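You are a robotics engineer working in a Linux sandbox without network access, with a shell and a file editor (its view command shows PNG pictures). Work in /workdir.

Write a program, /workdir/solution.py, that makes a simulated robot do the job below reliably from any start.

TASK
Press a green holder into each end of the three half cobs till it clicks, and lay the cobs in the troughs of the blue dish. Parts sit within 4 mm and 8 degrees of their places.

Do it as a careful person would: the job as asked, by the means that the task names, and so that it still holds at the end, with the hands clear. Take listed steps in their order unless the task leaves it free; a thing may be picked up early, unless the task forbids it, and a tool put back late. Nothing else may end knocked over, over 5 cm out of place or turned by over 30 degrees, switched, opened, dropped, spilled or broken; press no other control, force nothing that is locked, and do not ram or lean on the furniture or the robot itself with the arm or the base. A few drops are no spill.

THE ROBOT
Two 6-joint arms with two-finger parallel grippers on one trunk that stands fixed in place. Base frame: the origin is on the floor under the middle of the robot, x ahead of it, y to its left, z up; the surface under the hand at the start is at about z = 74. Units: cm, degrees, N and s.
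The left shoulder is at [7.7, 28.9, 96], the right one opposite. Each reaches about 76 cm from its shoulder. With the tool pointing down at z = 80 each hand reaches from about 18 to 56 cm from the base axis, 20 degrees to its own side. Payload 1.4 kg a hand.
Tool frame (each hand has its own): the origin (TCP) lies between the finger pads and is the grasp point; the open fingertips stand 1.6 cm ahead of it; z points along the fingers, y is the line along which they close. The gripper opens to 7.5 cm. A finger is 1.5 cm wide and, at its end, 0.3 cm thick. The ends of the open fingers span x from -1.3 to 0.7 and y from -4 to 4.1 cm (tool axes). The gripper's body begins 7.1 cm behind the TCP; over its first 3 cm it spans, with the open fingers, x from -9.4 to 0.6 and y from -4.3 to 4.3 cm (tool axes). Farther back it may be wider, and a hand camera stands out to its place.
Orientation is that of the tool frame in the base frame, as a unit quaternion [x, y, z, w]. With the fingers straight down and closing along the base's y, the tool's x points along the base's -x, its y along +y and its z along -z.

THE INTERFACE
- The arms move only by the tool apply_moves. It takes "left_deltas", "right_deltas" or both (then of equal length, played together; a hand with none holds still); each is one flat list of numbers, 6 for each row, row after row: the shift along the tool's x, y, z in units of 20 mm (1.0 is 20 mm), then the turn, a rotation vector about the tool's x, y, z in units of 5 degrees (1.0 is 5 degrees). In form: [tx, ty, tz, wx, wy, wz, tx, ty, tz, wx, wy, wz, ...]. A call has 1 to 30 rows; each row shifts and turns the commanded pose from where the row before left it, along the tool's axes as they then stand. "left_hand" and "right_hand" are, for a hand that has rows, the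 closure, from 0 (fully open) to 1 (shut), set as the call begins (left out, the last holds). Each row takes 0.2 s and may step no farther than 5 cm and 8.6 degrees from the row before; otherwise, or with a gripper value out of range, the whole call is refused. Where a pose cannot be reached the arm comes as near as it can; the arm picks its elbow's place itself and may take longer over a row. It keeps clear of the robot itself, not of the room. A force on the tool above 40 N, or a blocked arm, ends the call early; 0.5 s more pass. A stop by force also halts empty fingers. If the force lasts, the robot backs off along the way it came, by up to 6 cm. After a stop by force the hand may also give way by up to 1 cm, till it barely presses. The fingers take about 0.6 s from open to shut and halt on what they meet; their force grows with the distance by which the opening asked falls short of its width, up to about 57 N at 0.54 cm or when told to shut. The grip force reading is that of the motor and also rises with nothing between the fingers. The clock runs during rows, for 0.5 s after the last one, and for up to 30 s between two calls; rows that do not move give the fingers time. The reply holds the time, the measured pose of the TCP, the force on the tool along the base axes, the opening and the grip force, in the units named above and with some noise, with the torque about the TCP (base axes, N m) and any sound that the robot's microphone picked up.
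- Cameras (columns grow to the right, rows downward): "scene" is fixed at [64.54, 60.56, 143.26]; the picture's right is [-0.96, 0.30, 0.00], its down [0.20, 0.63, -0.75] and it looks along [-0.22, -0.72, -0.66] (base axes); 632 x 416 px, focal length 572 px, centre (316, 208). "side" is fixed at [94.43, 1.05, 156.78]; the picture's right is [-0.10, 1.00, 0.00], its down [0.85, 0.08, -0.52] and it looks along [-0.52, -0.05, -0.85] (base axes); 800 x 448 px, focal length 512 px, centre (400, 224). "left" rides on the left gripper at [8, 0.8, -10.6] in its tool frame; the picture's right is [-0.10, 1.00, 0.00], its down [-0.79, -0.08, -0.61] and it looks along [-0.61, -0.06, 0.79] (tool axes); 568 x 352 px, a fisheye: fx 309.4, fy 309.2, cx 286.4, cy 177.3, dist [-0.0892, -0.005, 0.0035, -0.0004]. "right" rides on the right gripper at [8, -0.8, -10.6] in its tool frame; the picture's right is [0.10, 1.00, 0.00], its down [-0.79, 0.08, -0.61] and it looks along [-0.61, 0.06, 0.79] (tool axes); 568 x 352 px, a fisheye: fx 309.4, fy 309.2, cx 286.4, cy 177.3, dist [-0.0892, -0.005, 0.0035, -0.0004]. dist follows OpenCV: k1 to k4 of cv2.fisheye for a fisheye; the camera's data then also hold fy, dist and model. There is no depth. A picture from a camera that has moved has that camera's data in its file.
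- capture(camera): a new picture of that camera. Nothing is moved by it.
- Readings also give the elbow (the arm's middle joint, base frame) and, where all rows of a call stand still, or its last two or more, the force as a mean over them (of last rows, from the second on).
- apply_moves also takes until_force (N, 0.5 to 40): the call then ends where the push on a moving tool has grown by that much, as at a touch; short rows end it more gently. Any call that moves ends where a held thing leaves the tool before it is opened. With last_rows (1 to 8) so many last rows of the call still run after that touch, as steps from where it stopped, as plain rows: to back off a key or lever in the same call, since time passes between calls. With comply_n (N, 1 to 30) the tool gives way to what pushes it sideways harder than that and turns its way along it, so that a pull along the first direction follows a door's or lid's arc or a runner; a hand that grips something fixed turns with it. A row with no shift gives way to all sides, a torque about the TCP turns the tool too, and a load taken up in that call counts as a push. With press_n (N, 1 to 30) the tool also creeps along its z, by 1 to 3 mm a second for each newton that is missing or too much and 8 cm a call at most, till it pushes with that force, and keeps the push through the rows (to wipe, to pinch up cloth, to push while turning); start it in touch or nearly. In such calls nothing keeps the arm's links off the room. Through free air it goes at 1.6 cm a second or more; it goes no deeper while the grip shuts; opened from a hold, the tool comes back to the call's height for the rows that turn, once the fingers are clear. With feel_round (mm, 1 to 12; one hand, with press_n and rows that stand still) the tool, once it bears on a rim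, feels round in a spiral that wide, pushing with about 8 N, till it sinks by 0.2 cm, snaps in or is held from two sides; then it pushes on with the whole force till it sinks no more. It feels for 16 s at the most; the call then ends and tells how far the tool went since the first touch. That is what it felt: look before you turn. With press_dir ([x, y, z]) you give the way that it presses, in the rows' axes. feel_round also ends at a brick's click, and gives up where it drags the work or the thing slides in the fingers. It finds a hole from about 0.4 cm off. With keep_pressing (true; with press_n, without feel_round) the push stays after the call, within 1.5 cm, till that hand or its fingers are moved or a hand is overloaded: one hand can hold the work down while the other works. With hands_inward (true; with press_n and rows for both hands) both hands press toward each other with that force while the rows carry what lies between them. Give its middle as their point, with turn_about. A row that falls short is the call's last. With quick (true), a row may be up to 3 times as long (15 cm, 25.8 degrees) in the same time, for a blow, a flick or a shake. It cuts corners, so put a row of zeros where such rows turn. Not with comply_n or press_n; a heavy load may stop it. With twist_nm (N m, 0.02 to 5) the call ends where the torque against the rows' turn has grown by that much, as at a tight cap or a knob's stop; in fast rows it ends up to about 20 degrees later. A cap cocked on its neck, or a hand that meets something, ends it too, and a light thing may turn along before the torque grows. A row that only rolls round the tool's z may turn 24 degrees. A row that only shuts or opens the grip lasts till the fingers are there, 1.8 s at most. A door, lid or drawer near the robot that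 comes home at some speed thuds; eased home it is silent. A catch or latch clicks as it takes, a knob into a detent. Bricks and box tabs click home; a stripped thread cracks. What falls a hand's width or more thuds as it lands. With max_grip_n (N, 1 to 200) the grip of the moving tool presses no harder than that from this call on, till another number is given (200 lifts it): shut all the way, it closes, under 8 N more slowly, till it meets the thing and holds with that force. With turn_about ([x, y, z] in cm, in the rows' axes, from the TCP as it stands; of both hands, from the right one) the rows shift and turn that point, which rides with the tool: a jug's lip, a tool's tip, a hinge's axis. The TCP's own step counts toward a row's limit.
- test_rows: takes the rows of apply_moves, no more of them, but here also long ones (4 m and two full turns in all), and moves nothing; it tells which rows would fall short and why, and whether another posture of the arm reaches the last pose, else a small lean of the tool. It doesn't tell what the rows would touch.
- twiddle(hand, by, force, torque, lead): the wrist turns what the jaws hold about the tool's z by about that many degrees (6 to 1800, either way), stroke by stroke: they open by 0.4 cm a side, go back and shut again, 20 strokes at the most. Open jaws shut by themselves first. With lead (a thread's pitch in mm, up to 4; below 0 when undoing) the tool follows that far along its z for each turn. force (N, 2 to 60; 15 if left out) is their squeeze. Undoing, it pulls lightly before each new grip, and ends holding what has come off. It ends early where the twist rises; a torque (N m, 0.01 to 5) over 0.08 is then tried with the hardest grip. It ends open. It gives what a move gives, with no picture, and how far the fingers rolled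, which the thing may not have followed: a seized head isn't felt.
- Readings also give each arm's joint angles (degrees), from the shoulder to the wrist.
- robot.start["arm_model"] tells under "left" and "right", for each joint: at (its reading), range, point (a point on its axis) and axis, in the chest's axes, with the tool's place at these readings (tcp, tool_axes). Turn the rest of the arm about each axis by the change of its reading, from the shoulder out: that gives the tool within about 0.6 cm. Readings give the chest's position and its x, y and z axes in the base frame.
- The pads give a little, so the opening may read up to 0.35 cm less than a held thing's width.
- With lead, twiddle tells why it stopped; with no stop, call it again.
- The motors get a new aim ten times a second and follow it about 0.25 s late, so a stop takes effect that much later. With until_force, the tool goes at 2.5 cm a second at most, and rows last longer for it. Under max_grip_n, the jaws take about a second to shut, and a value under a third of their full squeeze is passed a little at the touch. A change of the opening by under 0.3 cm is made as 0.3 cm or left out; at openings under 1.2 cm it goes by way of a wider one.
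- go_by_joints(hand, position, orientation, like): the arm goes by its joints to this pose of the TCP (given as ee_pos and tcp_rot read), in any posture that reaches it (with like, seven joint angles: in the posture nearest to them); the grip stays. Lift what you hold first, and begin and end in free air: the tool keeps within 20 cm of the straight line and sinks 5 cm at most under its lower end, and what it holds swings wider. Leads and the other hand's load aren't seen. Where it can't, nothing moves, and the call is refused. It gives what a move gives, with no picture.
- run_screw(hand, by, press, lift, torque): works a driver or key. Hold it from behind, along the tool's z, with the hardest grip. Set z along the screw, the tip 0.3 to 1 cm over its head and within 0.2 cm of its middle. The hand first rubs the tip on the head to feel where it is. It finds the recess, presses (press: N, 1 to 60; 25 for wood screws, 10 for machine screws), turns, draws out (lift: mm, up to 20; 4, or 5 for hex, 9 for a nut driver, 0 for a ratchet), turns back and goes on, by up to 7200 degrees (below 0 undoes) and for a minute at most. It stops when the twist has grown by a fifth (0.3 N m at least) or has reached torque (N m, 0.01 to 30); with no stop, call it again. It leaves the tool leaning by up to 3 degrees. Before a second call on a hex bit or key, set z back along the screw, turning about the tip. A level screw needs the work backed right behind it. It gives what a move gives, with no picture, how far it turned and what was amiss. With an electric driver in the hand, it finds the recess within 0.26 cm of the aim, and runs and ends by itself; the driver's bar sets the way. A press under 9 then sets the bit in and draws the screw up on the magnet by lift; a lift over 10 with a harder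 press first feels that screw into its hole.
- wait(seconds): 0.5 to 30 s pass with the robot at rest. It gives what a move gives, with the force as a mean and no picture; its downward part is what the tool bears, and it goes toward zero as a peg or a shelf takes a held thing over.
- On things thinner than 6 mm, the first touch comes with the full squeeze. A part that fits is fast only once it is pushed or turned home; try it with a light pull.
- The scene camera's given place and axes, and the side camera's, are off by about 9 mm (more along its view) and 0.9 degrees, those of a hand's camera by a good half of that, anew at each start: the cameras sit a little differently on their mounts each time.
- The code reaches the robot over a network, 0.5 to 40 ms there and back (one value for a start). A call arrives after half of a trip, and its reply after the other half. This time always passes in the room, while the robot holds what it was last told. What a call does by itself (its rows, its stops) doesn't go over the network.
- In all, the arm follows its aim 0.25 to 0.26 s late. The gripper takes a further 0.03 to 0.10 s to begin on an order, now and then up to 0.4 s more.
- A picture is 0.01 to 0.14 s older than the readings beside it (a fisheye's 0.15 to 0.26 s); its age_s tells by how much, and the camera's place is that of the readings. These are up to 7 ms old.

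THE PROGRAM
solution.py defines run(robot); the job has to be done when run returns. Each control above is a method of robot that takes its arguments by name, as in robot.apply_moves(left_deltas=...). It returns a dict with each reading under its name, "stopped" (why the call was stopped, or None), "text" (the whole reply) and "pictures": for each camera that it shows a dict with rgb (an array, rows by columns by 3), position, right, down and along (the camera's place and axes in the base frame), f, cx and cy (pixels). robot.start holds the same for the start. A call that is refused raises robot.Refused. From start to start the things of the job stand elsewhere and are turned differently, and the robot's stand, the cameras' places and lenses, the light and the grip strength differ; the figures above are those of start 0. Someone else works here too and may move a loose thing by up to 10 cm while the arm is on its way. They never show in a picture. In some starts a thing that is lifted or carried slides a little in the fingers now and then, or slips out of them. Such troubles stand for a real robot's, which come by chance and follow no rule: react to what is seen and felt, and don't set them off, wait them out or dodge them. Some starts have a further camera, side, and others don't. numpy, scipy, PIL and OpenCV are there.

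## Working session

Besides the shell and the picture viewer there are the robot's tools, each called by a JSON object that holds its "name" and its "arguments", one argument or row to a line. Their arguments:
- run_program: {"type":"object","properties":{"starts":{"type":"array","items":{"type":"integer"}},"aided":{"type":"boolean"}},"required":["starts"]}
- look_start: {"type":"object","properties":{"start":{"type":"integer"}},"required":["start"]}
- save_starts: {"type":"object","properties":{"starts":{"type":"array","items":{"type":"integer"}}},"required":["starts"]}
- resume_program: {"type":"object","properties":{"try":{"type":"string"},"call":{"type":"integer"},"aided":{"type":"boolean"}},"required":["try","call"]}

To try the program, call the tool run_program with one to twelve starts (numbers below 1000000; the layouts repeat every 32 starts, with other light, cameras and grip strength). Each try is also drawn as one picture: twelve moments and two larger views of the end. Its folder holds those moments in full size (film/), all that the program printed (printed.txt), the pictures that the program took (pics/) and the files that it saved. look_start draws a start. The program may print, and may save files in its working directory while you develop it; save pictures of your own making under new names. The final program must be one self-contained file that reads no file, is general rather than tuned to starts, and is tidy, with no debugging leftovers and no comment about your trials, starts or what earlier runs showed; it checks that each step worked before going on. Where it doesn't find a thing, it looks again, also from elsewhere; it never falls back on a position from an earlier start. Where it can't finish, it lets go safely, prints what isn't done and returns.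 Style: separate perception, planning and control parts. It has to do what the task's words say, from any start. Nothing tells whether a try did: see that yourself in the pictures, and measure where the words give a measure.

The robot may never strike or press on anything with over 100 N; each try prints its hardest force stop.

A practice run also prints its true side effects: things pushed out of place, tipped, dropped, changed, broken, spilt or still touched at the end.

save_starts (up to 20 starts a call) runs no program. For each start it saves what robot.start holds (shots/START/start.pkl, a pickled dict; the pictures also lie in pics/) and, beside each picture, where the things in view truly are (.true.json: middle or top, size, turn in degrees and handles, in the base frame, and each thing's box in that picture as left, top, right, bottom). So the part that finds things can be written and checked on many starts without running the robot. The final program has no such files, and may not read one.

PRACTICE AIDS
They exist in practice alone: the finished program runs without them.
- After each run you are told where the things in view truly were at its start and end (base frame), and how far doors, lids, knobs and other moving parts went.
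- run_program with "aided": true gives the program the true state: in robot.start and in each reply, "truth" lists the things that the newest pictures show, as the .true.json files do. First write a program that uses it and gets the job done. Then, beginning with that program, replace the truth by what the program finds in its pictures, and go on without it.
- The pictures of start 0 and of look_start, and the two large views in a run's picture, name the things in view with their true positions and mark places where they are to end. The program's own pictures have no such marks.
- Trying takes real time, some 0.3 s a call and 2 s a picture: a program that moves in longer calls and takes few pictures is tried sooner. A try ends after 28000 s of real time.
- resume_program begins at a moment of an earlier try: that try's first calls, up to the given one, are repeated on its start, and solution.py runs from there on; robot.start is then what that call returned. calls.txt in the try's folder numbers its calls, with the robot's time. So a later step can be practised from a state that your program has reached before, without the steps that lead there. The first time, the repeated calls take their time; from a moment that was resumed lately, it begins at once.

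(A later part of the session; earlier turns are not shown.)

```bash
cd /workdir && cat parts/p3_plan.py
```

```text
# ======================================================================================
# Planning: grips, places, meetings of the hands and the ways between them
# ======================================================================================

HOVER = 5.0             # height above a grip or a place from which the hand comes straight down
STANDOFF = 6.0          # how far out of its seat a holder starts, and the open hand ends
ROOMY = 1.2             # gap kept on the way,
ARMS_APART = 3.3        # and the wider one from the other arm
JOINT_LEVERS = np.array([45, 45, 35, 22, 18, 12])
PRESS_FORCE = 27.0
SERVO_LAG_LIMIT = .46   # a joint that lags its aim by much more counts as blocked
VIEW_ABOVE_FINGERS = 12 * DEG
LOOK_FLOOR = TABLE + 9
CROSSED_ROLLS = np.radians([90, -90])   # of the holder against the cob; these keep the two hands best apart
ANY_ROLL = np.radians([45, 90, 135, -45, -90, -135])
RAKE_HOVER = 3.0
RAKE_CONTACTS = np.array([(-.75, .6, -.5), (-.4, .5, .2), (-.1, .4, .85), (.1, .3, 1.4)])     # on a shut finger's back


class Grips:
    """Ways to grip a lying thing: tool poses in its frame, with the opening to come in with.

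    A row holds: the side of the tool (along its x) to which the thing's +x points, how far the
    fingers slant toward that +x, where along the axis they grip, how far the hand leans round
    the axis, a half turn of the thing or none, the opening, and a penalty.  The fingers end
    at a depth below the axis, and are told to shut as far as 'shut'.
    """

    def __init__(self, rows, depth, shut=0.0):
        self.rows, self.depth, self.shut = rows, depth, shut
        side, self.slant, self.along, lean, turned, self.opening, penalty = rows.T
        self.penalty = penalty - penalty.min(initial=np.inf)
        slant, lean = self.slant * DEG, lean * DEG
        down_x, down_z = -side * np.sin(slant), np.cos(slant)
        deep = depth - np.abs(np.sin(lean)) * self.opening / 2
        back = (deep - .485 * np.abs(down_x)) / (.5 * down_x + down_z)
        self.tools = (rot(Z, turned * np.pi) @ shift(self.along) @ rot(X, lean) @ rot(Y, -slant)
                      @ rot(Z, np.pi * (side > 0)) @ rot(Y, np.pi) @ shift(back / 2 - TIP[X], 0, back - TIP[Z]))

    def only(self, mask):
        return Grips(self.rows[mask], self.depth, self.shut)


def grip_rows(side, slants, best, alongs, leans, turns, openings):
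    rows = grid([side], slants, alongs, leans, turns, openings)
    penalty = (abs(rows[:, 1] - best) / 25 + abs(rows[:, 2] - alongs[0]) + abs(rows[:, 3]) / 10
               + (openings[0] - rows[:, 5]) / 2)
    return np.c_[rows, penalty]


# For pressing, the pin points away from the hand's camera, which then sees the hole just beyond it.
PRESS_GRIPS = Grips(grip_rows(-1, (13, 20, 27, 34, 40), 23, (-.3,), (0,), (0,), (4, 2.9)), .65)
COB_GRIPS = Grips(grip_rows(-1, (0, 8, 15, 22, 30), 12, (0,), (0,), (0, 1), (6.6, 5.6)), 1.1)
LAYING_GRIPS = Grips(grip_rows(-1, (0, 8, 15, 22, 30, 36, 42), 12, (0, -1.2, -2.4, -3.5), (0, -10, 10), (0, 1),
                               (6.6, 5.6)), 1.1)
LAYING_ROLLS = rot(X, np.radians([0, -6, 6]))
# A holder is carried with a mild squeeze: a hard one could shoot it out of leaning fingers.
CARRY_GRIPS = {
    HOLDER: Grips(np.concatenate([grip_rows(side, (-42, -35, -25, -12, 0, 12, 25, 35, 42), 0, (0, -.9, .9),
                                            (0, -12, 12, -22, 22), (0,), (3.6, 2.7)) for side in (-1, 1)]), .65, 1.45),
    COB: Grips(grip_rows(-1, (-30, -15, 0, 15, 30, 40), 10, (0, -2, 2), (0, -12, 12), (0, 1), (6.6, 5.6)), 1.7)}


@dataclass
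class Grip:
    tool: np.ndarray
    opening: float
    shut: float
    slant: float
    score: float


@dataclass
class Rake:
    """A stroke of the shut fingers, laid over the far edge of a holder."""
    arm: Arm
    tool: np.ndarray
    pull: np.ndarray
    lane: list      # the bodies that hand and holder sweep


@dataclass
class Meeting:
    """Where the cob is held for a press, and the seat of the holder in the cob's frame."""
    cob: np.ndarray
    seat: np.ndarray


class Planner:
    def __init__(self, scene):
        self.scene = scene
        self.random = np.random.default_rng(0)
        self.looks = {arm: [rest(arm)] for arm in scene.arms}
        self.lanes = []     # bodies that things are not to be put into: the lanes kept for raking,
        self.shunned = []   # and places where putting something down has failed

    # ---- what is free

    def obstacles(self, ignore=()):
        lying = [thing for thing in self.scene.things if thing.arm is None and thing not in ignore]
        return TORSO + self.scene.fixtures + [body for thing in lying for body in thing.bodies()]

    def laid_cobs(self):
        """The bodies that will stand in the dish when the job is done."""
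        parts = [(COB, np.eye(4))] + [(HOLDER, mouth(end) @ SEATED) for end in (-1, 1)]
        return [(solid, trough @ local) for trough in self.scene.troughs() for kind, local in parts for solid in kind.solids]

    def reach_of(self, arm, joints=None, opening=None, loaded=True):
        """The bodies of an arm and of what it carries."""
        bodies = arm.bodies(joints, opening)
        if loaded and arm.load:
            bodies += arm.load.bodies(arm.tool(joints) @ arm.load.pose.value)
        return bodies

    def gaps(self, balls, obstacles):
        """Least gap from the obstacles, the table, what may lie beside the parts and the room beyond."""
        height = balls[..., Z] - balls[..., 3] - TABLE
        beside = np.maximum(height - 3, 3.5 - self.scene.outside(balls, self.scene.patch))
        room = -self.scene.outside(balls, self.scene.fence) - balls[..., 3]
        return np.minimum(np.minimum(np.minimum(height, beside), room).min(-1), clearance(balls, obstacles))

    def rate(self, arm, tools, openings, obstacles, lift=HOVER, leeway=False):
        """Score for coming straight down to each tool pose; -inf where that cannot be done."""
        joints = arm.solve(shift(z=np.array([0, lift / 2, lift]))[:, None] @ tools)
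        slack = arm.slack(joints).min(0)
        score = np.full(len(tools), -np.inf)
        able = np.flatnonzero(slack > (0 if leeway else 3 * DEG))
        if able.size:
            gap = self.gaps(balls_of(arm.bodies(joints[:, able], openings[able])), obstacles).min(0) + .1 * leeway
            score[able] = np.where(gap > .08, np.minimum(slack[able] / DEG, 18) / 9 + 4 * np.minimum(gap, .3), -np.inf)
        return score

    # ---- grips and places

    def grips(self, arm, thing, grips, place=None, more_obstacles=()):
        """The grips by which the arm can take a thing, or leave it at a place, best first."""
        place = thing.place() if place is None else place
        tools = upright(place) @ grips.tools
        score = self.rate(arm, tools, grips.opening, [*self.obstacles([thing]), *more_obstacles]) - grips.penalty
        return [Grip(grips.tools[k], grips.opening[k], grips.shut, grips.slant[k], score[k])
                for k in np.argsort(-score) if np.isfinite(score[k])]

    def laying_grips(self, arm, cob, grips, trough):
        """Those of the cob grips with which the arm can also lay the cob in the trough."""
        tools = (shift(z=.35) @ trough @ LAYING_ROLLS[:, None] @ grips.tools).reshape(-1, 4, 4)
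        score = self.rate(arm, tools, np.full(len(tools), release_opening(cob)), self.obstacles([cob]))
        either_way_round = np.isfinite(score).reshape(len(LAYING_ROLLS), -1, 2, 2).any((0, 2))
        return grips.only(either_way_round.repeat(2, 0).ravel())

    def laying_place(self, arm):
        """The pose in a free trough, far ones first, at which the arm can best leave its cob; or None."""
        places = [trough @ roll @ rot(Z, turn) @ arm.load.roll for trough in self.scene.free_troughs(arm.load)
                  for roll in LAYING_ROLLS for turn in (0, np.pi)]
        places = np.reshape(places, (-1, 4, 4))
        return self.best_place(arm, places, np.linalg.norm(places[:, :2, 3], axis=1) / 2 - 8 * abs(places[:, Z, Y]))

    def best_place(self, arm, places, bonus=0):
        """The place, of several, at which the arm can best leave what it holds."""
        if not len(places):
            return None
        tools = shift(z=.35) @ places @ inverse(arm.load.pose.value)
        score = self.rate(arm, tools, np.full(len(tools), release_opening(arm.load)), self.obstacles()) + bonus
        return places[np.argmax(score)] if np.isfinite(score.max()) else None

    def free_spots(self, thing):
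        """Poses on the table among the parts at which a thing would lie free, and their gaps."""
        spots = self.scene.patch_points(2.0)
        turns = np.arange(24) * 15 * DEG
        poses = (shift(*spots.T, TABLE + thing.kind.half_size[Z])[:, None] @ rot(Z, turns)).reshape(-1, 4, 4)
        balls = balls_of(thing.bodies(poses))
        gap = clearance(balls, self.obstacles([thing]) + self.laid_cobs() + self.lanes + self.shunned)
        free = (gap > 1.5) & (self.scene.outside(balls, self.scene.patch).max(-1) < -1)
        return poses[free], gap[free]

    def resting_place(self, arm):
        """A free spot near by at which the arm can leave its load: level if it can, or else on one end; or None."""
        thing = arm.load
        spots, gaps = self.free_spots(thing)
        spots = spots[np.argsort(np.linalg.norm(spots[:, :3, 3] - thing.place()[:3, 3], axis=1) - 6 * gaps)]
        for pitch, first in itertools.product(np.radians([0, -10, 10, -20, 20]), range(0, min(len(spots), 1800), 600)):
            tilt = shift(z=thing.kind.half_size[X] * abs(np.sin(pitch))) @ rot(Y, pitch)
            place = self.best_place(arm, spots[first:first + 600] @ tilt @ thing.roll)
            if place is not None:
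                return place
        return None

    def staging(self, thing, giver, tools, taker, wanted):
        """A free spot to which the giver, by one of its tool poses, can bring a thing for the taker.

        Returns the index of the tool pose and the spot, or None.
        """
        spots, gap = self.free_spots(thing)
        if not len(spots) or not len(tools) or not len(wanted.tools):
            return None
        ease = lambda arm, poses: np.minimum(arm.slack(arm.solve(spots[:, None] @ poses)) / DEG, 20) / 9
        wide = wanted.only(wanted.opening == wanted.opening.max())
        giving = ease(giver, tools) - .15 * np.arange(len(tools))
        distance = np.linalg.norm(spots[:, :2, 3] - thing.place()[:2, 3], axis=1)
        score = (ease(taker, wide.tools) - wide.penalty).max(1) + giving.max(1) + gap / 3 - distance / 40
        opening = np.array([release_opening(thing)])
        for k in np.argsort(-score)[:240:3]:
            for j in np.argsort(-giving[k])[:3]:
                tool = shift(z=.15) @ spots[k] @ tools[j]
                if np.isfinite(self.rate(giver, tool[None], opening, self.obstacles([thing]))[0]):
                    taken = self.grips(taker, thing, wanted, spots[k])
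                    if taken and taken[0].score > 1:
                        return j, spots[k]
        return None

    def relay(self, thing, taker, wanted, givers):
        """(arm, grip, spot): a move of the thing after which the taker can grip it as wanted, or is nearer to that."""
        carry = CARRY_GRIPS[thing.kind]
        options = [(arm, self.grips(arm, thing, carry)) for arm in givers]
        options = sorted([option for option in options if option[1]], key=lambda option: -option[1][0].score)
        for second_hand in (False, True):
            for giver, grips in options:
                grips = list({(grip.slant, grip.tool[0, 0] > 0): grip for grip in grips[::-1]}.values())
                grips.sort(key=lambda grip: -grip.score)
                tools = np.array([grip.tool for grip in grips[:8]])
                goal = (giver, carry.only(carry.penalty < .5)) if second_hand else (taker, wanted)
                found = None if second_hand and grips[0].score > 2 else self.staging(thing, giver, tools, *goal)
                if found:
                    return giver, grips[found[0]], found[1]
        return None

    def ease_of_grip(self, holder, more_obstacles=()):
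        """The score of the best grip by which any arm can pick a holder up."""
        return max((grip.score for arm in self.scene.arms
                    for grip in self.grips(arm, holder, CARRY_GRIPS[HOLDER], None, more_obstacles)), default=-np.inf)

    def beyond_grip(self):
        """The holders that no arm can pick up, at least once the dish is filled; nearest first."""
        far = [holder for holder in self.scene.loose(HOLDER) if np.isinf(self.ease_of_grip(holder, self.laid_cobs()))]
        return sorted(far, key=lambda holder: 10 * holder.failures
                      + min(np.linalg.norm((holder.place() - arm.root.value)[:3, 3]) for arm in self.scene.arms))

    def rake(self, holder, arms, ignore=()):
        """The best stroke that draws a holder nearer; None if there is none."""
        obstacles = self.obstacles([holder, *ignore])
        place = holder.place()
        best, best_score = None, -np.inf
        for arm, swerve in itertools.product(arms, (0, -15, 15, -30, 30, -45, 45)):
            way = (place - arm.root.value)[:2, 3]
            azimuth = np.arctan2(way[Y], way[X]) + swerve * DEG
            tools, penalty = raking_tools(place, azimuth)
            score = self.rate(arm, tools, np.zeros(len(tools)), obstacles, RAKE_HOVER) - penalty
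            lane = []
            for length in np.arange(0, 13, 2):
                pull = shift(*-length * rot(Z, azimuth)[:3, X])
                tools, score, penalty = (values[np.isfinite(score)] for values in (tools, score, penalty))
                balls = balls_of(holder.bodies(pull @ place))
                room = clearance(balls, obstacles)
                if not len(tools) or length and (room < .4 or self.scene.outside(balls, self.scene.patch).max() > 1):
                    break
                hands = balls_of(arm.bodies(arm.solve(pull @ tools), np.zeros(len(tools))))
                gap = clearance(hands, obstacles)
                rating = self.rate(arm, pull @ tools, np.zeros(len(tools)), obstacles, RAKE_HOVER) - penalty
                score = np.where(gap > .6, np.minimum(score, rating + np.minimum(gap, 2) - 2), -np.inf)
                total = score.max() + min(room, 2.5) + length * np.cos(swerve * DEG) / 2.5 - abs(swerve) / 30
                lane.append(pull)
                if length >= 4 and total > best_score:
                    best, best_score = (arm, tools[np.argmax(score)], list(lane)), total
        if best is None:
            return None
        arm, tool, lane = best
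        swept = [body for pull in lane[::-2] for body in holder.bodies(pull @ place) + arm.bodies(arm.solve(pull @ tool), 0)]
        return Rake(arm, tool, lane[-1][:3, 3], swept)

    def blockers(self, holders):
        """Keeps lanes for raking the holders, and returns the things that lie in these."""
        movable = self.scene.loose(HOLDER) + self.scene.loose(COB)
        rakes = [self.rake(holder, self.scene.arms, movable) for holder in holders]
        self.lanes = [body for rake in rakes if rake for body in rake.lane]
        return [thing for thing in movable if thing not in holders and clearance(balls_of(thing.bodies()), self.lanes) < 1]

    # ---- the order of the work

    def ready_holders(self, arm):
        """(holder, grip) pairs that the arm can take for pressing, those most in the way of the dish first."""
        dish = inverse(self.scene.dish.place())
        pairs = [(holder, self.grips(arm, holder, PRESS_GRIPS)) for holder in self.scene.loose(HOLDER)]
        pairs = [(holder, grips[0]) for holder, grips in pairs if grips]
        return sorted(pairs, key=lambda pair: abs((dish @ pair[0].place())[X, 3]) / 8 - pair[1].score
                      + 2 * pair[0].failures)

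    def jobs(self):
        """(arm, cob, grips) for the cobs that are not done, cheapest first.

        The grips suit a free trough where that can be had; if not, the cob is gripped anew once it has its holders.
        """
        scene = self.scene
        cobs = [cob for cob in scene.loose(COB) if not scene.is_done(cob)]
        ready = {scene.other(arm): len(self.ready_holders(arm)) + 2 * bool(arm.load) for arm in scene.arms}
        options = []
        for cob in cobs:
            family = LAYING_GRIPS if len(cob.holders) == 2 else COB_GRIPS
            ways = [(arm, family, 3) for arm in scene.arms if family is COB_GRIPS]
            for trough in scene.free_troughs(cob):
                usable = {arm: self.laying_grips(arm, cob, family, trough) for arm in scene.arms}
                usable = {arm: grips for arm, grips in usable.items() if len(grips.tools)}
                ways += [(arm, grips, .6 * len(usable) + abs(grips.along).min() / 4) for arm, grips in usable.items()]
            for arm, grips, cost in ways:
                direct = self.grips(arm, cob, grips)
                cost += (max(0, 2 - len(cob.holders) - ready[arm]) - 2 * len(cob.holders)
                         + (-direct[0].score / 10 if direct else 1.5) + cob.failures / 2)
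                options.append((cost, arm, cob, grips))
        return [option[1:] for option in sorted(options, key=lambda option: option[0])]

    # ---- where the hands meet

    def meeting(self, cob_arm, pin_arm, ends, rolls=CROSSED_ROLLS):
        """Where the hands can bring holder and cob together and press hardest; (end, Meeting) or None."""
        cob, holder = cob_arm.load, pin_arm.load
        seats = [(end, mouth(end) @ SEATED @ rot(X, roll)) for end in ends for roll in rolls]
        spots = self.scene.patch_points(2.0)
        count = 12000
        obstacles = self.obstacles()
        found = []
        for end, seat in seats:
            places = shift(*spots[self.random.integers(len(spots), size=count)].T,
                           self.random.uniform(TABLE + 6, TABLE + 24, count))
            places[:, :3, :3] = Rotation.random(count, random_state=self.random).as_matrix()
            for spread in (1, .5, 0):
                score, pairs = self.rate_meetings(cob_arm, pin_arm, places, seat, obstacles)
                order = np.argsort(-score)[:40]
                places, score, pairs = places[order], score[order], pairs[:, order]
                if spread:
                    steps = self.random.normal(size=(40 * 40, 6)) * spread * np.array([2.5] * 3 + [10 * DEG] * 3)
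                    moved = shift(*steps[:, :3].T)
                    moved[:, :3, :3] = Rotation.from_rotvec(steps[:, 3:]).as_matrix()
                    places = np.r_[places, np.repeat(places, 40, 0) @ moved]
            found += [(value, end, Meeting(place, seat), pairs[:, k])
                      for k, (value, place) in enumerate(zip(score, places)) if np.isfinite(value)]
        for _, end, meeting, (holding, seated, apart) in sorted(found, key=lambda entry: -entry[0]):
            way = np.linspace(seated, apart, 3)
            hand = balls_of(pin_arm.bodies(way, 3.5))
            if clearance(hand, cob_arm.bodies(holding)).min() > .9:
                return end, meeting
        return None

    def rate_meetings(self, cob_arm, pin_arm, places, seat, obstacles):
        """Scores of cob poses for a press, and the joints: cob arm, pin arm seated and pin arm apart."""
        in_hand = inverse(pin_arm.load.pose.value)
        seats = places @ seat
        joints = np.array([cob_arm.solve(places @ inverse(cob_arm.load.pose.value)), pin_arm.solve(seats @ in_hand),
                           pin_arm.solve(seats @ shift(-STANDOFF) @ in_hand)])
        arms = (cob_arm, pin_arm, pin_arm)
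        slack = np.min([arm.slack(angles) for arm, angles in zip(arms, joints)], 0)
        able = np.flatnonzero((slack > 5 * DEG) & (self.scene.outside(places[:, :3, 3], self.scene.patch) < -2))
        score = np.full(len(places), -np.inf)
        slack, lag, aims = slack[able], np.zeros(len(able)), joints[:2].copy()
        for arm, angles, push in ((cob_arm, aims[0], -PRESS_FORCE), (pin_arm, aims[1], PRESS_FORCE)):
            give = joint_torques(arm.frames(angles[able]), seats[able, :3, 3], push * seats[able, :3, X]) / STIFFNESS
            angles[able] += give * (1 + FLEX_SHARE)
            slack = np.minimum(slack, arm.slack(angles[able]) + 4 * DEG)
            lag = np.maximum(lag, np.abs(give).max(-1))
        travel = sum(self.distance(joints[k, able], arms[k].joints()) for k in (0, 2))
        score[able] = (np.minimum(slack / DEG, 20) / 8 - 25 * np.maximum(lag - SERVO_LAG_LIMIT, 0) - 2 * lag
                       - travel / 80 - (places[able, Z, 3] - TABLE) / 8)
        score[able[slack < 6 * DEG]] = -np.inf
        keep = np.argsort(-score)[:250]
        keep = keep[np.isfinite(score[keep])]
        balls = [balls_of(self.reach_of(arm, angles[keep])) for arm, angles in zip(arms, joints)]
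        gap = np.min([self.gaps(some, obstacles) for some in balls], 0)
        thick = [some[:, :sum(len(solid.balls) for _, solid in cob_arm.links)] for some in balls[:2]]
        between = np.linalg.norm(thick[0][:, :, None, :3] - thick[1][:, None, :, :3], axis=-1)
        between = (between - thick[0][:, :, None, 3] - thick[1][:, None, :, 3]).min((1, 2), initial=FAR)
        aimed = [balls_of(arm.bodies(angles[keep] - arm.zero.value)) for arm, angles in zip(arms, aims)]
        gap = np.min([gap - .5, between, *(clearance(some, TORSO) for some in aimed)], 0)
        result = np.full(len(places), -np.inf)
        result[keep] = score[keep] + np.minimum(gap, 2.5) - 20 * (gap < 1)
        return np.where(result > -15, result, -np.inf), joints

    # ---- looking

    def view(self, arm, target):
        """A posture from which the arm's camera sees a point, unlike those of its last looks; or None."""
        count = 4000
        azimuth, tilt, roll, distance = self.random.uniform((-np.pi, 5 * DEG, -np.pi, 24), (np.pi, 60 * DEG, np.pi, 58),
                                                            (count, 4)).T
        cameras = (shift(*target) @ rot(Z, azimuth) @ rot(Y, np.pi - tilt) @ rot(Z, roll) @ shift(z=-distance)
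                   @ rot(X, -VIEW_ABOVE_FINGERS))
        joints = arm.solve(cameras @ inverse(self.scene.cameras[arm.name].value))
        novelty = np.linalg.norm(joints[:, None, 3:] - np.array(self.looks[arm][-8:])[:, 3:], axis=-1).min(1)
        score = 4 * np.minimum(novelty, .7) - distance / 8 - tilt - self.distance(joints, arm.joints()) / 40
        able = np.flatnonzero((arm.slack(joints) > 8 * DEG) & (abs(joints[:, 5]) < 80 * DEG))
        able = able[np.argsort(-score[able])[:300]]
        other = self.reach_of(self.scene.other(arm))
        balls = balls_of(self.reach_of(arm, joints[able]))
        roomy = ((self.gaps(balls, self.obstacles()) > 2.5) & (clearance(balls, other) > ARMS_APART)
                 & ((balls[..., Z] - balls[..., 3]).min(-1) > LOOK_FLOOR))
        for k in able[roomy]:
            if not hidden(cameras[k, :3, 3], np.array([target]), other, 2).any():
                self.looks[arm].append(joints[k])
                return joints[k]
        return None

    # ---- ways

    @staticmethod
    def distance(first, second):
        return np.linalg.norm((first - second) * JOINT_LEVERS, axis=-1)

    def route(self, arm, goal):
        """Corners, in joint angles, of a free way to the goal; None if none is found."""
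        start = arm.joints()
        obstacles, other = self.obstacles(), self.reach_of(self.scene.other(arm))

        def gaps(joints):
            balls = balls_of(self.reach_of(arm, joints))
            return np.minimum(self.gaps(balls, obstacles), clearance(balls, other) * ROOMY / ARMS_APART)

        ends = np.array([start, goal])
        end_gaps = gaps(ends)
        if end_gaps[1] < 0:
            return None

        def free(joints):
            allowed = (end_gaps - .15 + .08 * self.distance(joints[:, None], ends)).min(1)
            return gaps(joints) > np.minimum(ROOMY, allowed)

        def passable(first, second):
            return free(np.linspace(first, second, int(self.distance(first, second) / 1.2) + 2)).all()

        if passable(start, goal):
            return ends
        lifted = arm.solve(shift(z=np.array([2, 5, 9]))[:, None] @ arm.tool(ends)).reshape(-1, 6)
        for spread in (8, 16, 30):
            along = np.clip(self.random.uniform(-.2, 1.2, (300, 1)), 0, 1)
            scatter = self.random.normal(size=(300, 6)) * self.random.uniform(.2, 1, (300, 1)) * spread / JOINT_LEVERS
            nodes = np.r_[lifted, start + along * (goal - start) + scatter]
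            nodes = np.r_[ends, nodes[(arm.slack(nodes) > 2 * DEG) & free(nodes)][:90]]
            cost = self.distance(nodes[:, None], nodes) ** 1.1
            proven = set()
            for _ in range(250):
                before = dijkstra(cost, indices=1, return_predecessors=True)[1]
                if before[0] < 0:
                    break
                way = [0]
                while way[-1] != 1:
                    way.append(before[way[-1]])
                for a, b in zip(way, way[1:]):
                    if (a, b) not in proven and not passable(nodes[a], nodes[b]):
                        cost[a, b] = cost[b, a] = 0
                        break
                    proven.add((a, b))
                else:
                    return nodes[way]
        return None

    def waiting_places(self, arm, needed):
        """Postures, nearest first, in which the arm keeps well clear of the bodies that the other arm needs."""
        spots = self.scene.patch_points(6.0)
        way = spots - arm.root.value[:2, 3]
        facing = rot(Z, np.arctan2(way[:, Y], way[:, X])) @ rot(Y, 165 * DEG)
        joints = arm.solve(np.concatenate([shift(*spots.T, TABLE + height) @ facing for height in (10, 17)]))
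        joints = joints[arm.slack(joints) > 5 * DEG]
        over_floor = np.r_[np.zeros(len(joints)), np.ones(3)]
        joints = np.r_[joints, [rest(arm, swing) for swing in (0, 25, 50)]]
        balls = balls_of(self.reach_of(arm, joints))
        gap = clearance(balls, needed)
        cost = self.distance(joints, arm.joints()) - 25 * gap + over_floor * (200 if arm.load else -20)
        free = (gap > min(ARMS_APART, gap.max() - .2)) & (self.gaps(balls, self.obstacles()) > ROOMY)
        return [joints[k] for k in np.argsort(cost) if free[k]]


def upright(place):
    """The pose of a lying thing, rolled about its axis till its y is level."""
    axis = place[:3, X]
    return shift(*place[:3, 3]) @ rot(Z, heading(place)) @ rot(Y, -np.arcsin(np.clip(axis[Z], -1, 1)))


def raking_tools(place, azimuth):
    """Tool poses, pointing along an azimuth, with a finger's back on the far top edge of a holder; and penalties."""
    out = rot(Z, azimuth)[:3, X]
    edge = min(np.array(HOLDER.half_size[:2]) / (abs(out @ upright(place)[:3, :2]) + 1e-6)) - .15
    tilt, roll, contact = grid(np.arange(30, 67, 4), (-105, -90, 90, 105), range(len(RAKE_CONTACTS) + 1)).T
    turns = rot(Z, azimuth) @ rot(Y, np.pi - tilt * DEG) @ rot(Z, roll * DEG)
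    points = RAKE_CONTACTS[np.minimum(contact, len(RAKE_CONTACTS) - 1).astype(int)]
    points[:, Y] *= -np.sign(turns[:, Z, Y])
    on_top = contact == len(RAKE_CONTACTS)
    touched = place[:3, 3] + np.where(on_top, .3, edge)[:, None] * out + (HOLDER.half_size[Z] - .1) * UP
    return shift(*touched.T) @ turns @ shift(*-points.T), tilt / 20 + (abs(roll) - 90) / 25 + .2 * contact ** 2 + 3 * on_top


def release_opening(thing):
    return 2 * thing.kind.half_size[Y] + 1.1


def rest(arm, swing=0):
    """A posture drawn in, high up in front of the arm's own shoulder, or swung outward by some degrees."""
    return np.radians([swing * arm.side, -10, 108, 62, 0, 0])
```

```bash
cd /workdir && grep -n "gripped\|def attach\|def detach\|def observe_load\|def lose\|def join\|def holds\|def unsettle\|def put\b" parts/*.py; sed -n '/def attach/,/def is_done/p' parts/p2_see.py | head -150
```

```text
parts/p1_model.py:229:def joint_twists(frames):
parts/p1_model.py:236:def joint_torques(frames, point, force):
parts/p1_model.py:298:    def joints(self):
parts/p1_model.py:310:    def holds(self):
parts/p1_model.py:336:        self.gripped = None     # of a held thing: its pose in the hand as the fingers shut
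parts/p2_see.py:318:    def put(self, thing, place):
parts/p2_see.py:328:    def attach(self, thing, arm):
parts/p2_see.py:337:        thing.gripped, thing.presses = pose, 0
parts/p2_see.py:340:    def detach(self, arm):
parts/p2_see.py:345:    def join(self, cob, end, seat, arm):
parts/p2_see.py:356:    def unsettle(self, thing):
parts/p2_see.py:360:    def lose(self, thing):
parts/p2_see.py:519:    def observe_load(self, picture, thing):
parts/p2_see.py:525:        slide, whole = (to_step(inverse(pose) @ thing.pose.value) for pose in (before, thing.gripped))
parts/p3_plan.py:289:        The grips suit a free trough where that can be had; if not, the cob is gripped anew once it has its holders.
parts/p4_act.py:566:        """The next step with the cob that an arm holds; after a failed press, things are gripped anew."""
    def attach(self, thing, arm):
        """Notes that the arm's fingers have centred a thing between them; a holder that seems thick lay on an edge."""
        held = inverse(arm.tool()) @ thing.place()
        axis, across = unit(held[:3, X] * (1, 0, 1)), np.array([0, np.sign(held[Y, Y]), 0])
        pose = shift(held[X, 3], 0, held[Z, 3])
        pose[:3, :3] = np.c_[axis, across, np.cross(axis, across)]
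        if thing.kind is HOLDER and arm.opening > 2 * HOLDER.half_size[Y] + .1:
            pose = pose @ rot(X, np.pi / 4)
        thing.pose.value, thing.arm, arm.load = pose, arm, thing
        thing.gripped, thing.presses = pose, 0
        self.filter.loosen(thing.pose, GRIPPED_SPREAD, 0)

    def detach(self, arm):
        thing, arm.load = arm.load, None
        self.put(thing, thing.place())
        return thing

    def join(self, cob, end, seat, arm):
        """Notes that the holder in an arm's hand now sits in the cob."""
        cob.holders[end], cob.presses = seat, 0
        self.things.remove(arm.load)
        arm.load = None

    def turn_round(self, cob):
        """Swaps the names of a cob's ends."""
        cob.holders = {-end: rot(Z, np.pi) @ seat for end, seat in cob.holders.items()}
        self.put(cob, cob.place() @ rot(Z, np.pi))

    def unsettle(self, thing):
        """Allows that a lying thing may have moved a little, so that the next picture places it anew."""
        self.filter.loosen(thing.pose, NUDGED_SPREAD)

    def lose(self, thing):
        if thing.arm:
            self.detach(thing.arm)
        self.things.remove(thing)
        self.missing.append(thing)

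    # ---- refining it by a picture

    def place_robot(self, picture):
        """Puts camera and arms where they were for a picture; returns (place, slopes) of the camera and the tools."""
        tools = {}
        for arm, (readings, opening) in picture.postures.items():
            joints = readings + arm.error(readings)
            frames = arm.frames(joints)
            slopes = np.zeros((6, len(self.filter.covariance)))
            slopes[:, arm.root.slot] = adjoint(arm.root.value)
            slopes[:, arm.zero.slot] = slopes[:, arm.play.slot] = joint_twists(frames)
            tools[arm.name] = frames[-1], slopes
            picture.robot[arm] = arm.bodies(joints, opening)
        camera = self.filter.chain(*tools.get(picture.camera, (np.eye(4), None)), self.cameras[picture.camera])
        picture.pose = camera[0]
        return camera, tools

    def placed(self, tools):
        """The place and slopes of each thing, given those of the tools."""
        return {thing: self.filter.chain(*(tools[thing.arm.name] if thing.arm else (np.eye(4), None)), thing.pose)
                for thing in self.things}

    def screen(self, picture, placed, thing, skip=None):
        """The bodies that may hide a part of a thing: robot and other parts, but not the hand that holds it close."""
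        bodies = [body for arm, some in picture.robot.items() for body in some
                  if not (arm is thing.arm and picture.is_close_up(thing))]
        others = [other for other in self.things if other is not self.dish or not self.over_dish(placed[thing][0])]
        return bodies + [(kind.solids[0], placed[other][0] @ local) for other in others
                         for k, (kind, local) in enumerate(other.parts()) if (other, k) != (thing, skip)]

    def marks(self, picture, tools):
        """The outlines that a picture may show: (thing, kind, place, slopes, bodies that may hide it)."""
        placed = self.placed(tools)
        for thing, (place, slopes) in placed.items():
            for k, (kind, local) in enumerate(thing.parts()[:1 if picture.is_close_up(thing) else None]):
                yield thing, kind, place @ local, slopes, self.screen(picture, placed, thing, k)
        for arm, (_, opening) in picture.postures.items():
            if arm.name == picture.camera and not arm.load and opening > 2.5:
                for side in (-1, 1):
                    place = tools[arm.name][0] @ shift(y=side * opening / 2) @ np.diag([1., side, 1, 1])
                    yield None, FINGERTIP, place, tools[arm.name][1], []

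    def seat_camera(self, picture):
        """Finds where a hand's camera sits: first the shift at which the open fingertips stand out best, then their edges."""
        shifts = grid(*[np.arange(-most, most, step) for most, step in ((1.4, .1), (1.4, .1), (3, .2))])
        contrast = -.01 * np.linalg.norm(shifts, axis=1)
        for _, kind, place, _, _ in self.marks(picture, self.place_robot(picture)[1]):
            local, _, normals, _ = picture.contour(kind, place)
            used = on_outline(kind, local)
            pixels = picture.project(transform(inverse(picture.pose) @ place, local[used]) - shifts[:, None])
            inside, outside = (sample(picture.light, pixels + 2 * k * normals[used]) for k in (-1, 1))
            contrast += np.log(outside / inside).clip(-.6, .6).sum(1)
        mount = self.cameras[picture.camera]
        mount.value = mount.value @ shift(*shifts[contrast.argmax()])
        self.filter.update(lambda shrink: self.evidence(picture, [], shrink, {}, set()), SHRINKING[-2:] * 2)

    def turn_wrist(self, arm, picture):
        """A first guess of how a wrist's readings err: the angles that put the blue of a picture on the dish."""
        errors = np.radians(grid([0], [0], [0], *[np.arange(-15, 16, 1.5)] * 3))
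        points = grid(np.arange(-12, 13, 1.6), np.arange(-15.2, 16, 1.6), [.5])
        weights = np.where((abs(points) < DISH.half_size).all(1), 1, -1)
        readings = picture.postures[arm][0]
        cameras = arm.tool(readings + arm.error(readings) + errors) @ self.cameras[arm.name].value
        pixels = picture.project(transform(inverse(cameras) @ self.dish.place(), points))
        score = (picture.shows(DISH, pixels) & picture.within(pixels)) @ weights - ((errors / ZERO_SPREAD) ** 2).sum(1) / 2
        arm.zero.value = arm.zero.value + errors[score.argmax()]

    def find_holes(self, picture):
        """(cob, end, pixel) for the open holes of held cobs that the picture shows from near by."""
        placed = self.placed(self.place_robot(picture)[1])
        eye, holes = picture.pose[:3, 3], []
        for cob, end in itertools.product([thing for thing in placed if thing.arm and thing.kind is COB], (-1, 1)):
            face = placed[cob][0] @ mouth(end)
            point, ray = face[None, :3, 3], face[:3, 3] - eye
            if (end not in cob.holders and np.linalg.norm(ray) < 30 and unit(ray) @ face[:3, X] > .4
                    and picture.within(picture.pixels(point))[0]
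                    and not hidden(eye, point, self.screen(picture, placed, cob, 0), 0)[0]):
                holes.append((cob, end, picture.dark_spot(face)))
        return [hole for hole in holes if hole[2] is not None]

    def trace(self, picture, kind, place, slopes, screen, roughness, shrink):
        """Finds a thing's edges near its expected outline; None if too little of that is in view."""
        contour = picture.contour(kind, place)
        if contour is None:
            return None
        local, pixels, normals, length = contour
        points = transform(place, local)
        visible = picture.within(pixels) & on_outline(kind, local)
        if visible.sum() >= 4:
            visible[visible] = ~hidden(picture.pose[:3, 3], points[visible], screen, .12 if shrink < .3 else .3)
        if visible.sum() < 4:
            return None
        points, pixels, normals = points[visible], pixels[visible], normals[visible]
        gradient = (picture.gradients(points) * normals[:, None]).sum(-1)
        rows = np.c_[gradient, np.cross(points, gradient)] @ slopes
        tolerance = max(1.5, roughness * np.linalg.norm(gradient, axis=1).mean())
        doubt = np.sqrt(((rows @ self.filter.covariance) * rows).sum(1).max())
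        reach = round(max(2 * tolerance, shrink * min(3 * doubt, .1 * length, 40)))
        offsets, found = picture.edges(kind, pixels, normals, reach)
        receding = gradient @ (place[:3, 3] - picture.pose[:3, 3])
        return Edges(rows[found], offsets[found], receding[found], reach, len(points),
                     (abs(offsets[found]) < tolerance).sum())

    def age(self, picture):
        """The play in a joint is another one the farther the arm has moved since the last picture."""
        for arm, (readings, _) in picture.postures.items():
            keep = np.exp(-np.linalg.norm(readings - self.seen_at[arm]) / .5)
            arm.play.value = arm.play.value * keep
            self.filter.loosen(arm.play, PLAY_SPREAD * np.sqrt(1.01 - keep ** 2), keep)
            self.seen_at[arm] = readings

    def evidence(self, picture, holes, shrink, tally, doubted):
```

```bash
cd /workdir && grep -n "Trouble\|slid\|in-hand\|opening" runs/026_start111/log.txt | head -80; cat tools/slides.py
```

```text
35:Trouble: stopped in row 8 (right hand): the held thing left the tool; the commanded pose is now the measured one
53:Trouble: stopped in row 4 (right hand): the held thing left the tool; the commanded pose is now the measured one
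55:Trouble: the holder did not click in
70:Trouble: something is in the way of the left hand
77:Trouble: something is in the way of the left hand
83:Trouble: something is in the way of the left hand
90:Trouble: something is in the way of the left hand
96:Trouble: something is in the way of the left hand
103:Trouble: something is in the way of the left hand
127:Trouble: something is in the way of the left hand
132:Trouble: something is in the way of the left hand
137:Trouble: something is in the way of the left hand
142:Trouble: something is in the way of the left hand
147:Trouble: something is in the way of the left hand
152:Trouble: something is in the way of the left hand
157:Trouble: something is in the way of the left hand
162:Trouble: something is in the way of the left hand
167:Trouble: something is in the way of the left hand
import glob,re,sys,numpy as np
for f in sorted(glob.glob('/workdir/runs/*/log.txt')):
    if f.split('/')[-2][:3]<(sys.argv[1] if len(sys.argv)>1 else '0'): continue
    last={};kind=None
    for l in open(f):
        m=re.match(r'\d+ t\d+ take (\w) (\w)',l)
        if m: kind=m[2]
        m=re.match(r'\s+attach \[\s*(\S+)\s+(\S+)\s*\] t(\S+)',l)
        if m: last[kind]=np.array([float(x) for x in m.groups()]);first=True
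        m=re.match(r'\s+held (\d+) (\w)\w+ m(\S+) w(\S+) \[\s*(\S+)\s+(\S+)\s*\] t(\S+)\s+(true-est \[.*?\])?',l)
        if m and m[2] in last:
            v=np.array([float(x) for x in m.groups()[4:7]]);d=v-last[m[2]]
            if np.hypot(*d[:2])>(.2 if m[2]=='h' else .45) or abs(d[2])>3: print(f.split('/')[-2],m[1],m[2],'m',m[3],'w',m[4],last[m[2]],'->',v,m[8])
            last[m[2]]=v
```

```bash
cd /workdir && sed -n 1,170p runs/026_start111/log.txt | cut -c1-190; sed -n 515,535p parts/p2_see.py; sed -n 305,345p parts/p1_model.py
```

```text
1 t0 survey
   things d10[60. -5.] c11[50.  9.] c12[ 34. -11.] c13[61. 20.] h14[44. -8.]v2.7 h15[ 45. -18.]v0.9 h16[68. 10.]v2.4 h17[73. -0.]v1.8 h18[ 55. -21.]v0.6 h19[74. 12.]v2.0 missing []
36 t57 take L h16[68. 10.] slant-42/open3.6/sc-2.0
   lying 37 holder m0.95 v2.55  true-est [-0.56 -0.72  0.01] 
   attach [-0.15  2.12] t-42.8 w1.94 lean23 tip0.47
48 t82 carry L
   lying 55 holder m0.95 v2.69  true-est [-0.98 -0.51 -0.  ] 
56 t95 rake h17[73. -0.]
   lying 58 holder m1.00 v1.91  true-est [-0.84 -0.85  0.  ] 
   lying 68 holder m1.00 v1.96  true-est [-0.99 -0.75 -0.  ] 
69 t124 rake h17[70.  0.]
   lying 72 holder m0.93 v2.06  true-est [-0.2  -0.32 -0.  ] 
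   lying 81 holder m0.96 v2.20  true-est [-0.9  -0.82  0.  ] 
82 t156 take R h17[63.  5.] slant42/open3.6/sc0.3
   lying 84 holder m1.00 v2.20  true-est [-1.03 -0.81 -0.  ] 
   settle 86 6 [-0.07 -0.01 -0.07] [ 0.1  0.1 -0.7  0.3  0.2 -0.2]
   attach [0.08 0.88] t42.8 w1.73 lean-0 tip0.11
97 t188 carry R
   lying 106 holder m1.00 v2.22  true-est [-0.94 -0.56 -0.  ] 
107 t202 rake h19[74. 11.]
   lying 109 holder m0.82 v2.42  true-est [-0.19 -0.46  0.  ] 
   lying 119 holder m0.98 v2.59  true-est [-0.37 -0.47 -0.  ] 
120 t229 rake h19[70. 12.]
   lying 122 holder m0.97 v2.85  true-est [-0.47 -0.08 -0.  ] 
   lying 131 holder m0.98 v3.02  true-est [-0.71 -0.61 -0.  ] 
132 t249 rake h19[67. 14.]
   lying 134 holder m0.97 v3.23  true-est [-0.85 -0.48 -0.  ] 
   lying 144 holder m1.00 v3.23  true-est [-0.79 -0.5   0.  ] 
145 t272 hunt
   things c11[50.  9.] c12[ 34. -11.] c13[61. 20.] h14[44. -8.]v3.7 h15[ 45. -18.]v1.0 h16[41. -1.]v2.8 h17[47.  1.]v3.1 h18[ 55. -21.]v0.4 h19[63. 15.]v4.1 d10[60. -6.] missing []
153 t280 take R c11[50.  9.] slant30/open6.6/sc3.2
   lying 155 cob m0.94   true-est [-0.92 -0.49 -0.06] 
   attach [-0.24  0.81] t29.8 w4.45 lean-0 tip1.24
   ! 161 stopped in row 8 (right hand): the held thing left the tool; the commanded pose is now the measured one
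Trouble: stopped in row 8 (right hand): the held thing left the tool; the commanded pose is now the measured one
162 t297 recover
167 t299 hunt
   things c12[ 34. -11.] c13[61. 20.] h14[44. -8.]v4.7 h15[ 45. -18.]v1.3 h16[41. -1.]v3.1 h17[47.  1.]v4.0 h18[ 55. -21.]v0.5 h19[63. 15.]v5.0 d10[60. -6.] c11[50.  9.] missing []
174 t306 take R c12[ 34. -11.] slant30/open6.6/sc3.2
   lying 175 cob m0.99   true-est [-1.25 -0.32 -0.03] 
   attach [-0.16  0.72] t30.0 w4.45 lean0 tip1.18
   held 182 cob m0.99 w4.23 [1.22 1.97] t30.6  true-est [-1.19 -0.23 -0.12] hole
183 t320 take L h17[47.  1.] slant27/open4.0/sc3.2
   lying 186 holder m1.00 v4.06  true-est [-1.1  -0.43 -0.  ] 
   attach [-0.37  1.14] t27.2 w1.70 lean0 tip0.13
   held 193 holder m1.00 w1.70 [-0.37  1.14] t27.2  true-est [-1.08 -0.4  -0.06] hole other mnan
194 t338 press R L
   held 197 cob m0.68 w4.23 [1.04 2.28] t30.7  true-est [-1.32 -0.39  0.28] hole [1.9 6. ] other mnan
   held 198 holder m0.92 w1.70 [-0.25  0.93] t26.0  true-est [-1.18 -0.5  -0.01] hole [1.9 2.1] other m1.00
   held 200 cob m0.71 w4.23 [1.04 2.22] t30.5  true-est [-1.29 -0.4   0.2 ] hole [1.3 2.6] other mnan
   held 201 holder m0.96 w1.70 [-0.28  0.98] t26.6  true-est [-1.24 -0.41 -0.01] hole [1.  2.1] other mnan
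   ! 214 stopped in row 4 (right hand): the held thing left the tool; the commanded pose is now the measured one
Trouble: stopped in row 4 (right hand): the held thing left the tool; the commanded pose is now the measured one
   push 0:-1.03(-0.1,0.5) 0:-0.85(0.1,0.3) 0:-0.42(0.0,0.3) 0:-0.15(0.0,0.1) 0:0.10(0.1,-0.0) 0:0.31(-0.0,-0.1) 0:0.38(-0.1,-0.2) 2:0.54 4:0.65 6:1.31 8:1.54(0.2,0.1)
Trouble: the holder did not click in
216 t371 recover
221 t373 hunt
   things c13[61. 20.] h14[44. -8.]v21.6 h15[ 45. -18.]v11.9 h16[41. -1.]v6.9 h17[34. -3.]v4.1 h18[ 55. -21.]v3.8 h19[62. 15.]v7.6 d10[60. -6.] c11[50.  9.] missing ['cob']
244 t423 hunt
   things c13[61. 20.] h14[44. -8.]v33.2 h15[ 45. -18.]v25.2 h16[41. -1.]v8.5 h17[34. -3.]v4.1 h18[ 55. -21.]v15.6 h19[62. 15.]v12.3 d10[60. -5.] c11[50.  9.] missing ['cob']
266 t484 take R c11[50.  9.] slant30/open5.6/sc2.7
   lying 269 cob m0.93   true-est [-0.97 -0.52  0.05] 
   attach [-0.18  0.76] t30.2 w4.45 lean-0 tip1.22
   held 275 cob m0.54 w4.45 [-0.31  0.97] t31.3  true-est [-1.13 -0.6  -0.03] hole [-0.1  3.6] other mnan
276 t507 set_aside L
276 t507 carry L
   held 277 holder mnan w1.70 [-0.34  1.08] t26.5  true-est [-1.13 -0.36  0.06] hole [-0.1  3.6] other m0.54
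   settle 279 8 [ 0.21 -0.06  0.17] [ 0.1  0.9  0.7  0.1  0.3 -0. ]
   settle 288 8 [ 0.54 -0.2   0.87] [0. 0. 0. 0. 0. 0.]
Trouble: something is in the way of the left hand
296 t534 recover
301 t536 set_aside L
301 t536 carry L
   held 303 holder mnan w1.70 [-0.26  0.95] t26.6  true-est [-1.07 -0.21 -0.18] hole other m0.90
   settle 305 8 [ 0.2  -0.1   0.48] [0.4 1.  0.3 0.4 1.2 0.1]
   settle 314 8 [ 0.67 -0.46  1.09] [0. 0. 0. 0. 0. 0.]
Trouble: something is in the way of the left hand
322 t562 recover
327 t564 set_aside L
327 t564 carry L
   held 328 holder m0.00 w1.72 [-0.26  0.94] t26.5  true-est [-0.98 -0.45 -0.13] hole other m0.88
   settle 330 8 [ 0.33 -0.35  0.81] [0. 0. 0. 0. 0. 0.]
Trouble: something is in the way of the left hand
338 t580 recover
343 t583 set_aside L
343 t583 carry L
   held 344 holder m1.00 w1.72 [-0.28  0.98] t26.5  true-est [-1.42 -0.38  0.03] hole other m0.88
   settle 346 8 [ 0.18 -0.21  0.25] [-0.1  1.   0.5 -0.5 -0.5  0.2]
   settle 355 8 [ 0.42 -0.38  0.89] [0. 0. 0. 0. 0. 0.]
Trouble: something is in the way of the left hand
363 t607 recover
368 t609 set_aside L
368 t609 carry L
   held 369 holder m0.50 w1.70 [-0.29  0.99] t26.5  true-est [-1.1  -0.58 -0.06] hole other m0.91
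   settle 371 8 [-0.54 -0.63  0.24] [0. 0. 0. 0. 0. 0.]
Trouble: something is in the way of the left hand
379 t624 recover
384 t626 set_aside L
384 t626 carry L
   held 385 holder mnan w1.70 [-0.29  0.98] t26.5  true-est [-1.07 -0.17 -0.05] hole other m0.88
   settle 387 6 [-0.08  0.08  0.18] [ 0.6  1.   0.3 -3.1  0.5  0.2]
   settle 394 8 [0.08 0.02 0.92] [0. 0. 0. 0. 0. 0.]
Trouble: something is in the way of the left hand
402 t649 recover
407 t651 set_aside L
407 t651 carry L
   held 408 holder mnan w1.72 [-0.28  0.98] t26.4  true-est [-1.18 -0.53  0.09] hole other m0.88
   lying 420 holder m1.00 v4.07  true-est [-1.17 -0.25 -0.  ] 
421 t670 take L h17[45. -5.] slant20/open4.0/sc3.2
   lying 422 holder m1.00 v4.10  true-est [-1.13 -0.29 -0.  ] 
   settle 424 6 [-0.02  0.02 -0.11] [-0.1 -0.2 -0.1  0.1  0.1 -0.1]
   attach [-0.25  0.96] t20.3 w1.70 lean0 tip0.08
   held 435 holder m1.00 w1.70 [-0.25  0.96] t20.3  true-est [-1.03 -0.28 -0.01] hole other mnan
436 t688 press R L
   held 439 cob m0.56 w4.44 [-0.07  1.01] t30.9  true-est [-0.9  -0.47 -0.11] hole [ 3.9 -1.8] other mnan
   held 440 holder m0.90 w1.70 [-0.17  0.99] t20.2  true-est [-1.06 -0.41  0.01] hole [5.  2.2] other m1.00
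   held 442 cob m0.60 w4.44 [-0.14  1.21] t29.5  true-est [-0.86 -0.79  0.08] hole [ 2.8 -1.8] other m1.00
   held 443 holder m0.86 w1.70 [-0.07  0.83] t20.1  true-est [-0.94 -0.47 -0.1 ] hole [-2.9 -0.5] other mnan
   ! 459 heard: snap
   push 0:-0.85(0.2,0.4) 0:-0.62(-0.1,0.4) 0:-0.36(0.0,0.2) 0:0.04(0.0,0.1) 0:0.31(-0.1,-0.1) 0:0.32(-0.1,-0.1) 0:0.40(-0.1,-0.2) 2:0.69 4:0.75 6:1.32 8:1.44(-0.2,-0.0) 10:1.49(-0.2,-0.0) 12
464 t732 rake h15[ 45. -18.]
   lying 467 holder m0.95 v26.66  true-est [-1.01 -0.25  0.01] 
   lying 477 holder m0.85 v26.89  true-est [-1.01 -0.36  0.  ] 
478 t757 take L h15[37. -9.] slant20/open4.0/sc2.2
   lying 480 holder m0.95 v26.91  true-est [-0.72 -0.18 -0.  ] 
   settle 482 8 [ 0.21 -0.13  0.83] [0. 0. 0. 0. 0. 0.]
Trouble: something is in the way of the left hand
490 t776 recover
495 t778 take L h15[ 36. -10.] slant20/open4.0/sc2.2
   lying 497 holder m0.90 v26.99  true-est [-0.91 -0.21 -0.01] 
   settle 499 8 [ 0.1  -0.13  0.73] [0. 0. 0. 0. 0. 0.]
Trouble: something is in the way of the left hand
507 t792 recover
512 t794 take L h15[ 37. -10.] slant20/open4.0/sc2.2
   lying 514 holder m0.88 v27.06  true-est [-0.91 -0.18 -0.01] 
   settle 516 8 [ 0.1  -0.17  0.73] [0. 0. 0. 0. 0. 0.]
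Trouble: something is in the way of the left hand
524 t807 recover
529 t810 take L h15[ 36. -10.] slant20/open4.0/sc2.2
   lying 531 holder m0.90 v27.15  true-est [-0.92 -0.14 -0.02] 
   settle 533 8 [ 0.07 -0.16  0.71] [0. 0. 0. 0. 0. 0.]
Trouble: something is in the way of the left hand
541 t823 recover
546 t825 take L h15[ 36. -10.] slant20/open4.0/sc2.2
   lying 548 holder m0.88 v27.23  true-est [-0.98 -0.2  -0.02] 
   settle 550 8 [ 0.14 -0.19  0.74] [0. 0. 0. 0. 0. 0.]
Trouble: something is in the way of the left hand
558 t838 recover
563 t841 take L h15[ 37. -10.] slant20/open4.0/sc2.2
   lying 565 holder m0.86 v27.31  true-est [-0.93 -0.29 -0.02] 
   settle 567 8 [ 0.02 -0.11  0.73] [0. 0. 0. 0. 0. 0.]
Trouble: something is in the way of the left hand
575 t854 recover
580 t856 take L h15[ 36. -10.] slant20/open4.0/sc2.2
   lying 582 holder m0.83 v27.39  true-est [-0.87 -0.17 -0.03] 
   settle 584 8 [ 0.14 -0.17  0.72] [0. 0. 0. 0. 0. 0.]
Trouble: something is in the way of the left hand
592 t869 recover
597 t872 take L h15[ 36. -10.] slant20/open4.0/sc2.2
   lying 599 holder m0.83 v27.47  true-est [-0.91 -0.18 -0.04] 
   settle 601 8 [ 0.1  -0.15  0.68] [0. 0. 0. 0. 0. 0.]
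Trouble: something is in the way of the left hand
609 t885 recover
614 t887 take L h15[ 36. -10.] slant20/open4.0/sc2.2
   lying 616 holder m0.83 v27.55  true-est [-0.93 -0.18 -0.04] 
   settle 618 8 [ 0.07 -0.2   0.71] [0. 0. 0. 0. 0. 0.]
Trouble: something is in the way of the left hand
628 t906 set_aside R
628 t906 carry R
   held 629 cob m0.83 w4.40 [0.19 1.77] t26.9  true-est [-1.28 -0.34  0.2 ] hole
                    self.find_pin(picture, thing)
            elif thing.match < .3:
                thing.misses += 1

    def observe_load(self, picture, thing):
        """The same, but gives up the known place of a thing in the hand if it has clearly slid."""
        self.age(picture)
        saved, before = self.save(), thing.pose.value
        self.filter.loosen(thing.pose, SLIDING_SPREAD)
        self.observe(picture)
        slide, whole = (to_step(inverse(pose) @ thing.pose.value) for pose in (before, thing.gripped))
        slight = np.linalg.norm(slide[:3]) < .2 and np.linalg.norm(slide[3:]) < 4 * DEG
        if slight or np.linalg.norm(whole[3:]) > LARGEST_SWIVEL[thing.kind] and not thing.match > .92:
            self.restore(saved)
            self.observe(picture)

    def save(self):
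        return self.filter.save(), {thing: (thing.misses, thing.pin_votes) for thing in self.things}

    def restore(self, saved):
        """Takes back what pictures have told since the state was saved."""
        return self.frames(joints)[-1]

    def solve(self, tool):
        return solve_joints(self.root.value, tool)

    def holds(self):
        """Whether the fingers have been halted, and stand as wide as the load is."""
        return self.opening > self.asked_opening + .12 and -.5 < self.opening - 2 * self.load.kind.half_size[Y] < .6

    def slack(self, joints):
        """How far the tightest joint is from the end of its range; a nearly straight elbow has little to give."""
        angles = joints - self.zero.value
        bend = angles[..., 2] - ELBOW_STRAIGHT
        stretch = .56 * (bend * abs(bend) - (JOINT_LOW[2] - ELBOW_STRAIGHT) ** 2)
        return np.minimum(np.minimum(angles - JOINT_LOW, JOINT_HIGH - angles).min(-1), stretch)

    def bodies(self, joints=None, opening=None):
        """The arm and its fingers as (solid, pose) pairs."""
        frames = self.frames(joints)
        half = np.asarray(self.opening if opening is None else opening) / 2
        return ([(solid, frames[k]) for k, solid in self.links]
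                + [(solid, frames[-1] @ shift(y=side * half)) for side, solid in FINGERS])


class Thing:
    """A dish, cob or holder; its pose is in the base frame, or in the tool frame of the arm that holds it."""

    def __init__(self, kind, pose):
        self.kind, self.pose = kind, pose
        self.arm = None
        self.roll = np.eye(4)   # of a held thing: its pose, as it lay, from the upright one
        self.gripped = None     # of a held thing: its pose in the hand as the fingers shut
        self.presses = 0        # of a held thing: presses in a row with this grip that did not end in a click
        self.holders = {}       # of a cob: end -> pose of the holder that sits in it
        self.pin_votes = 0.0    # of a holder: evidence that the pin lies along +x
        self.pin_looks = 0      # of a holder: extra looks taken to tell that
        self.misses = 0         # pictures in a row that did not show it in its place
        self.match = 0.0        # share of its outline that the last picture confirmed
        self.failures = 0       # steps with it that went wrong
        self.layings = 0        # of a cob: how often it was laid in a trough
```

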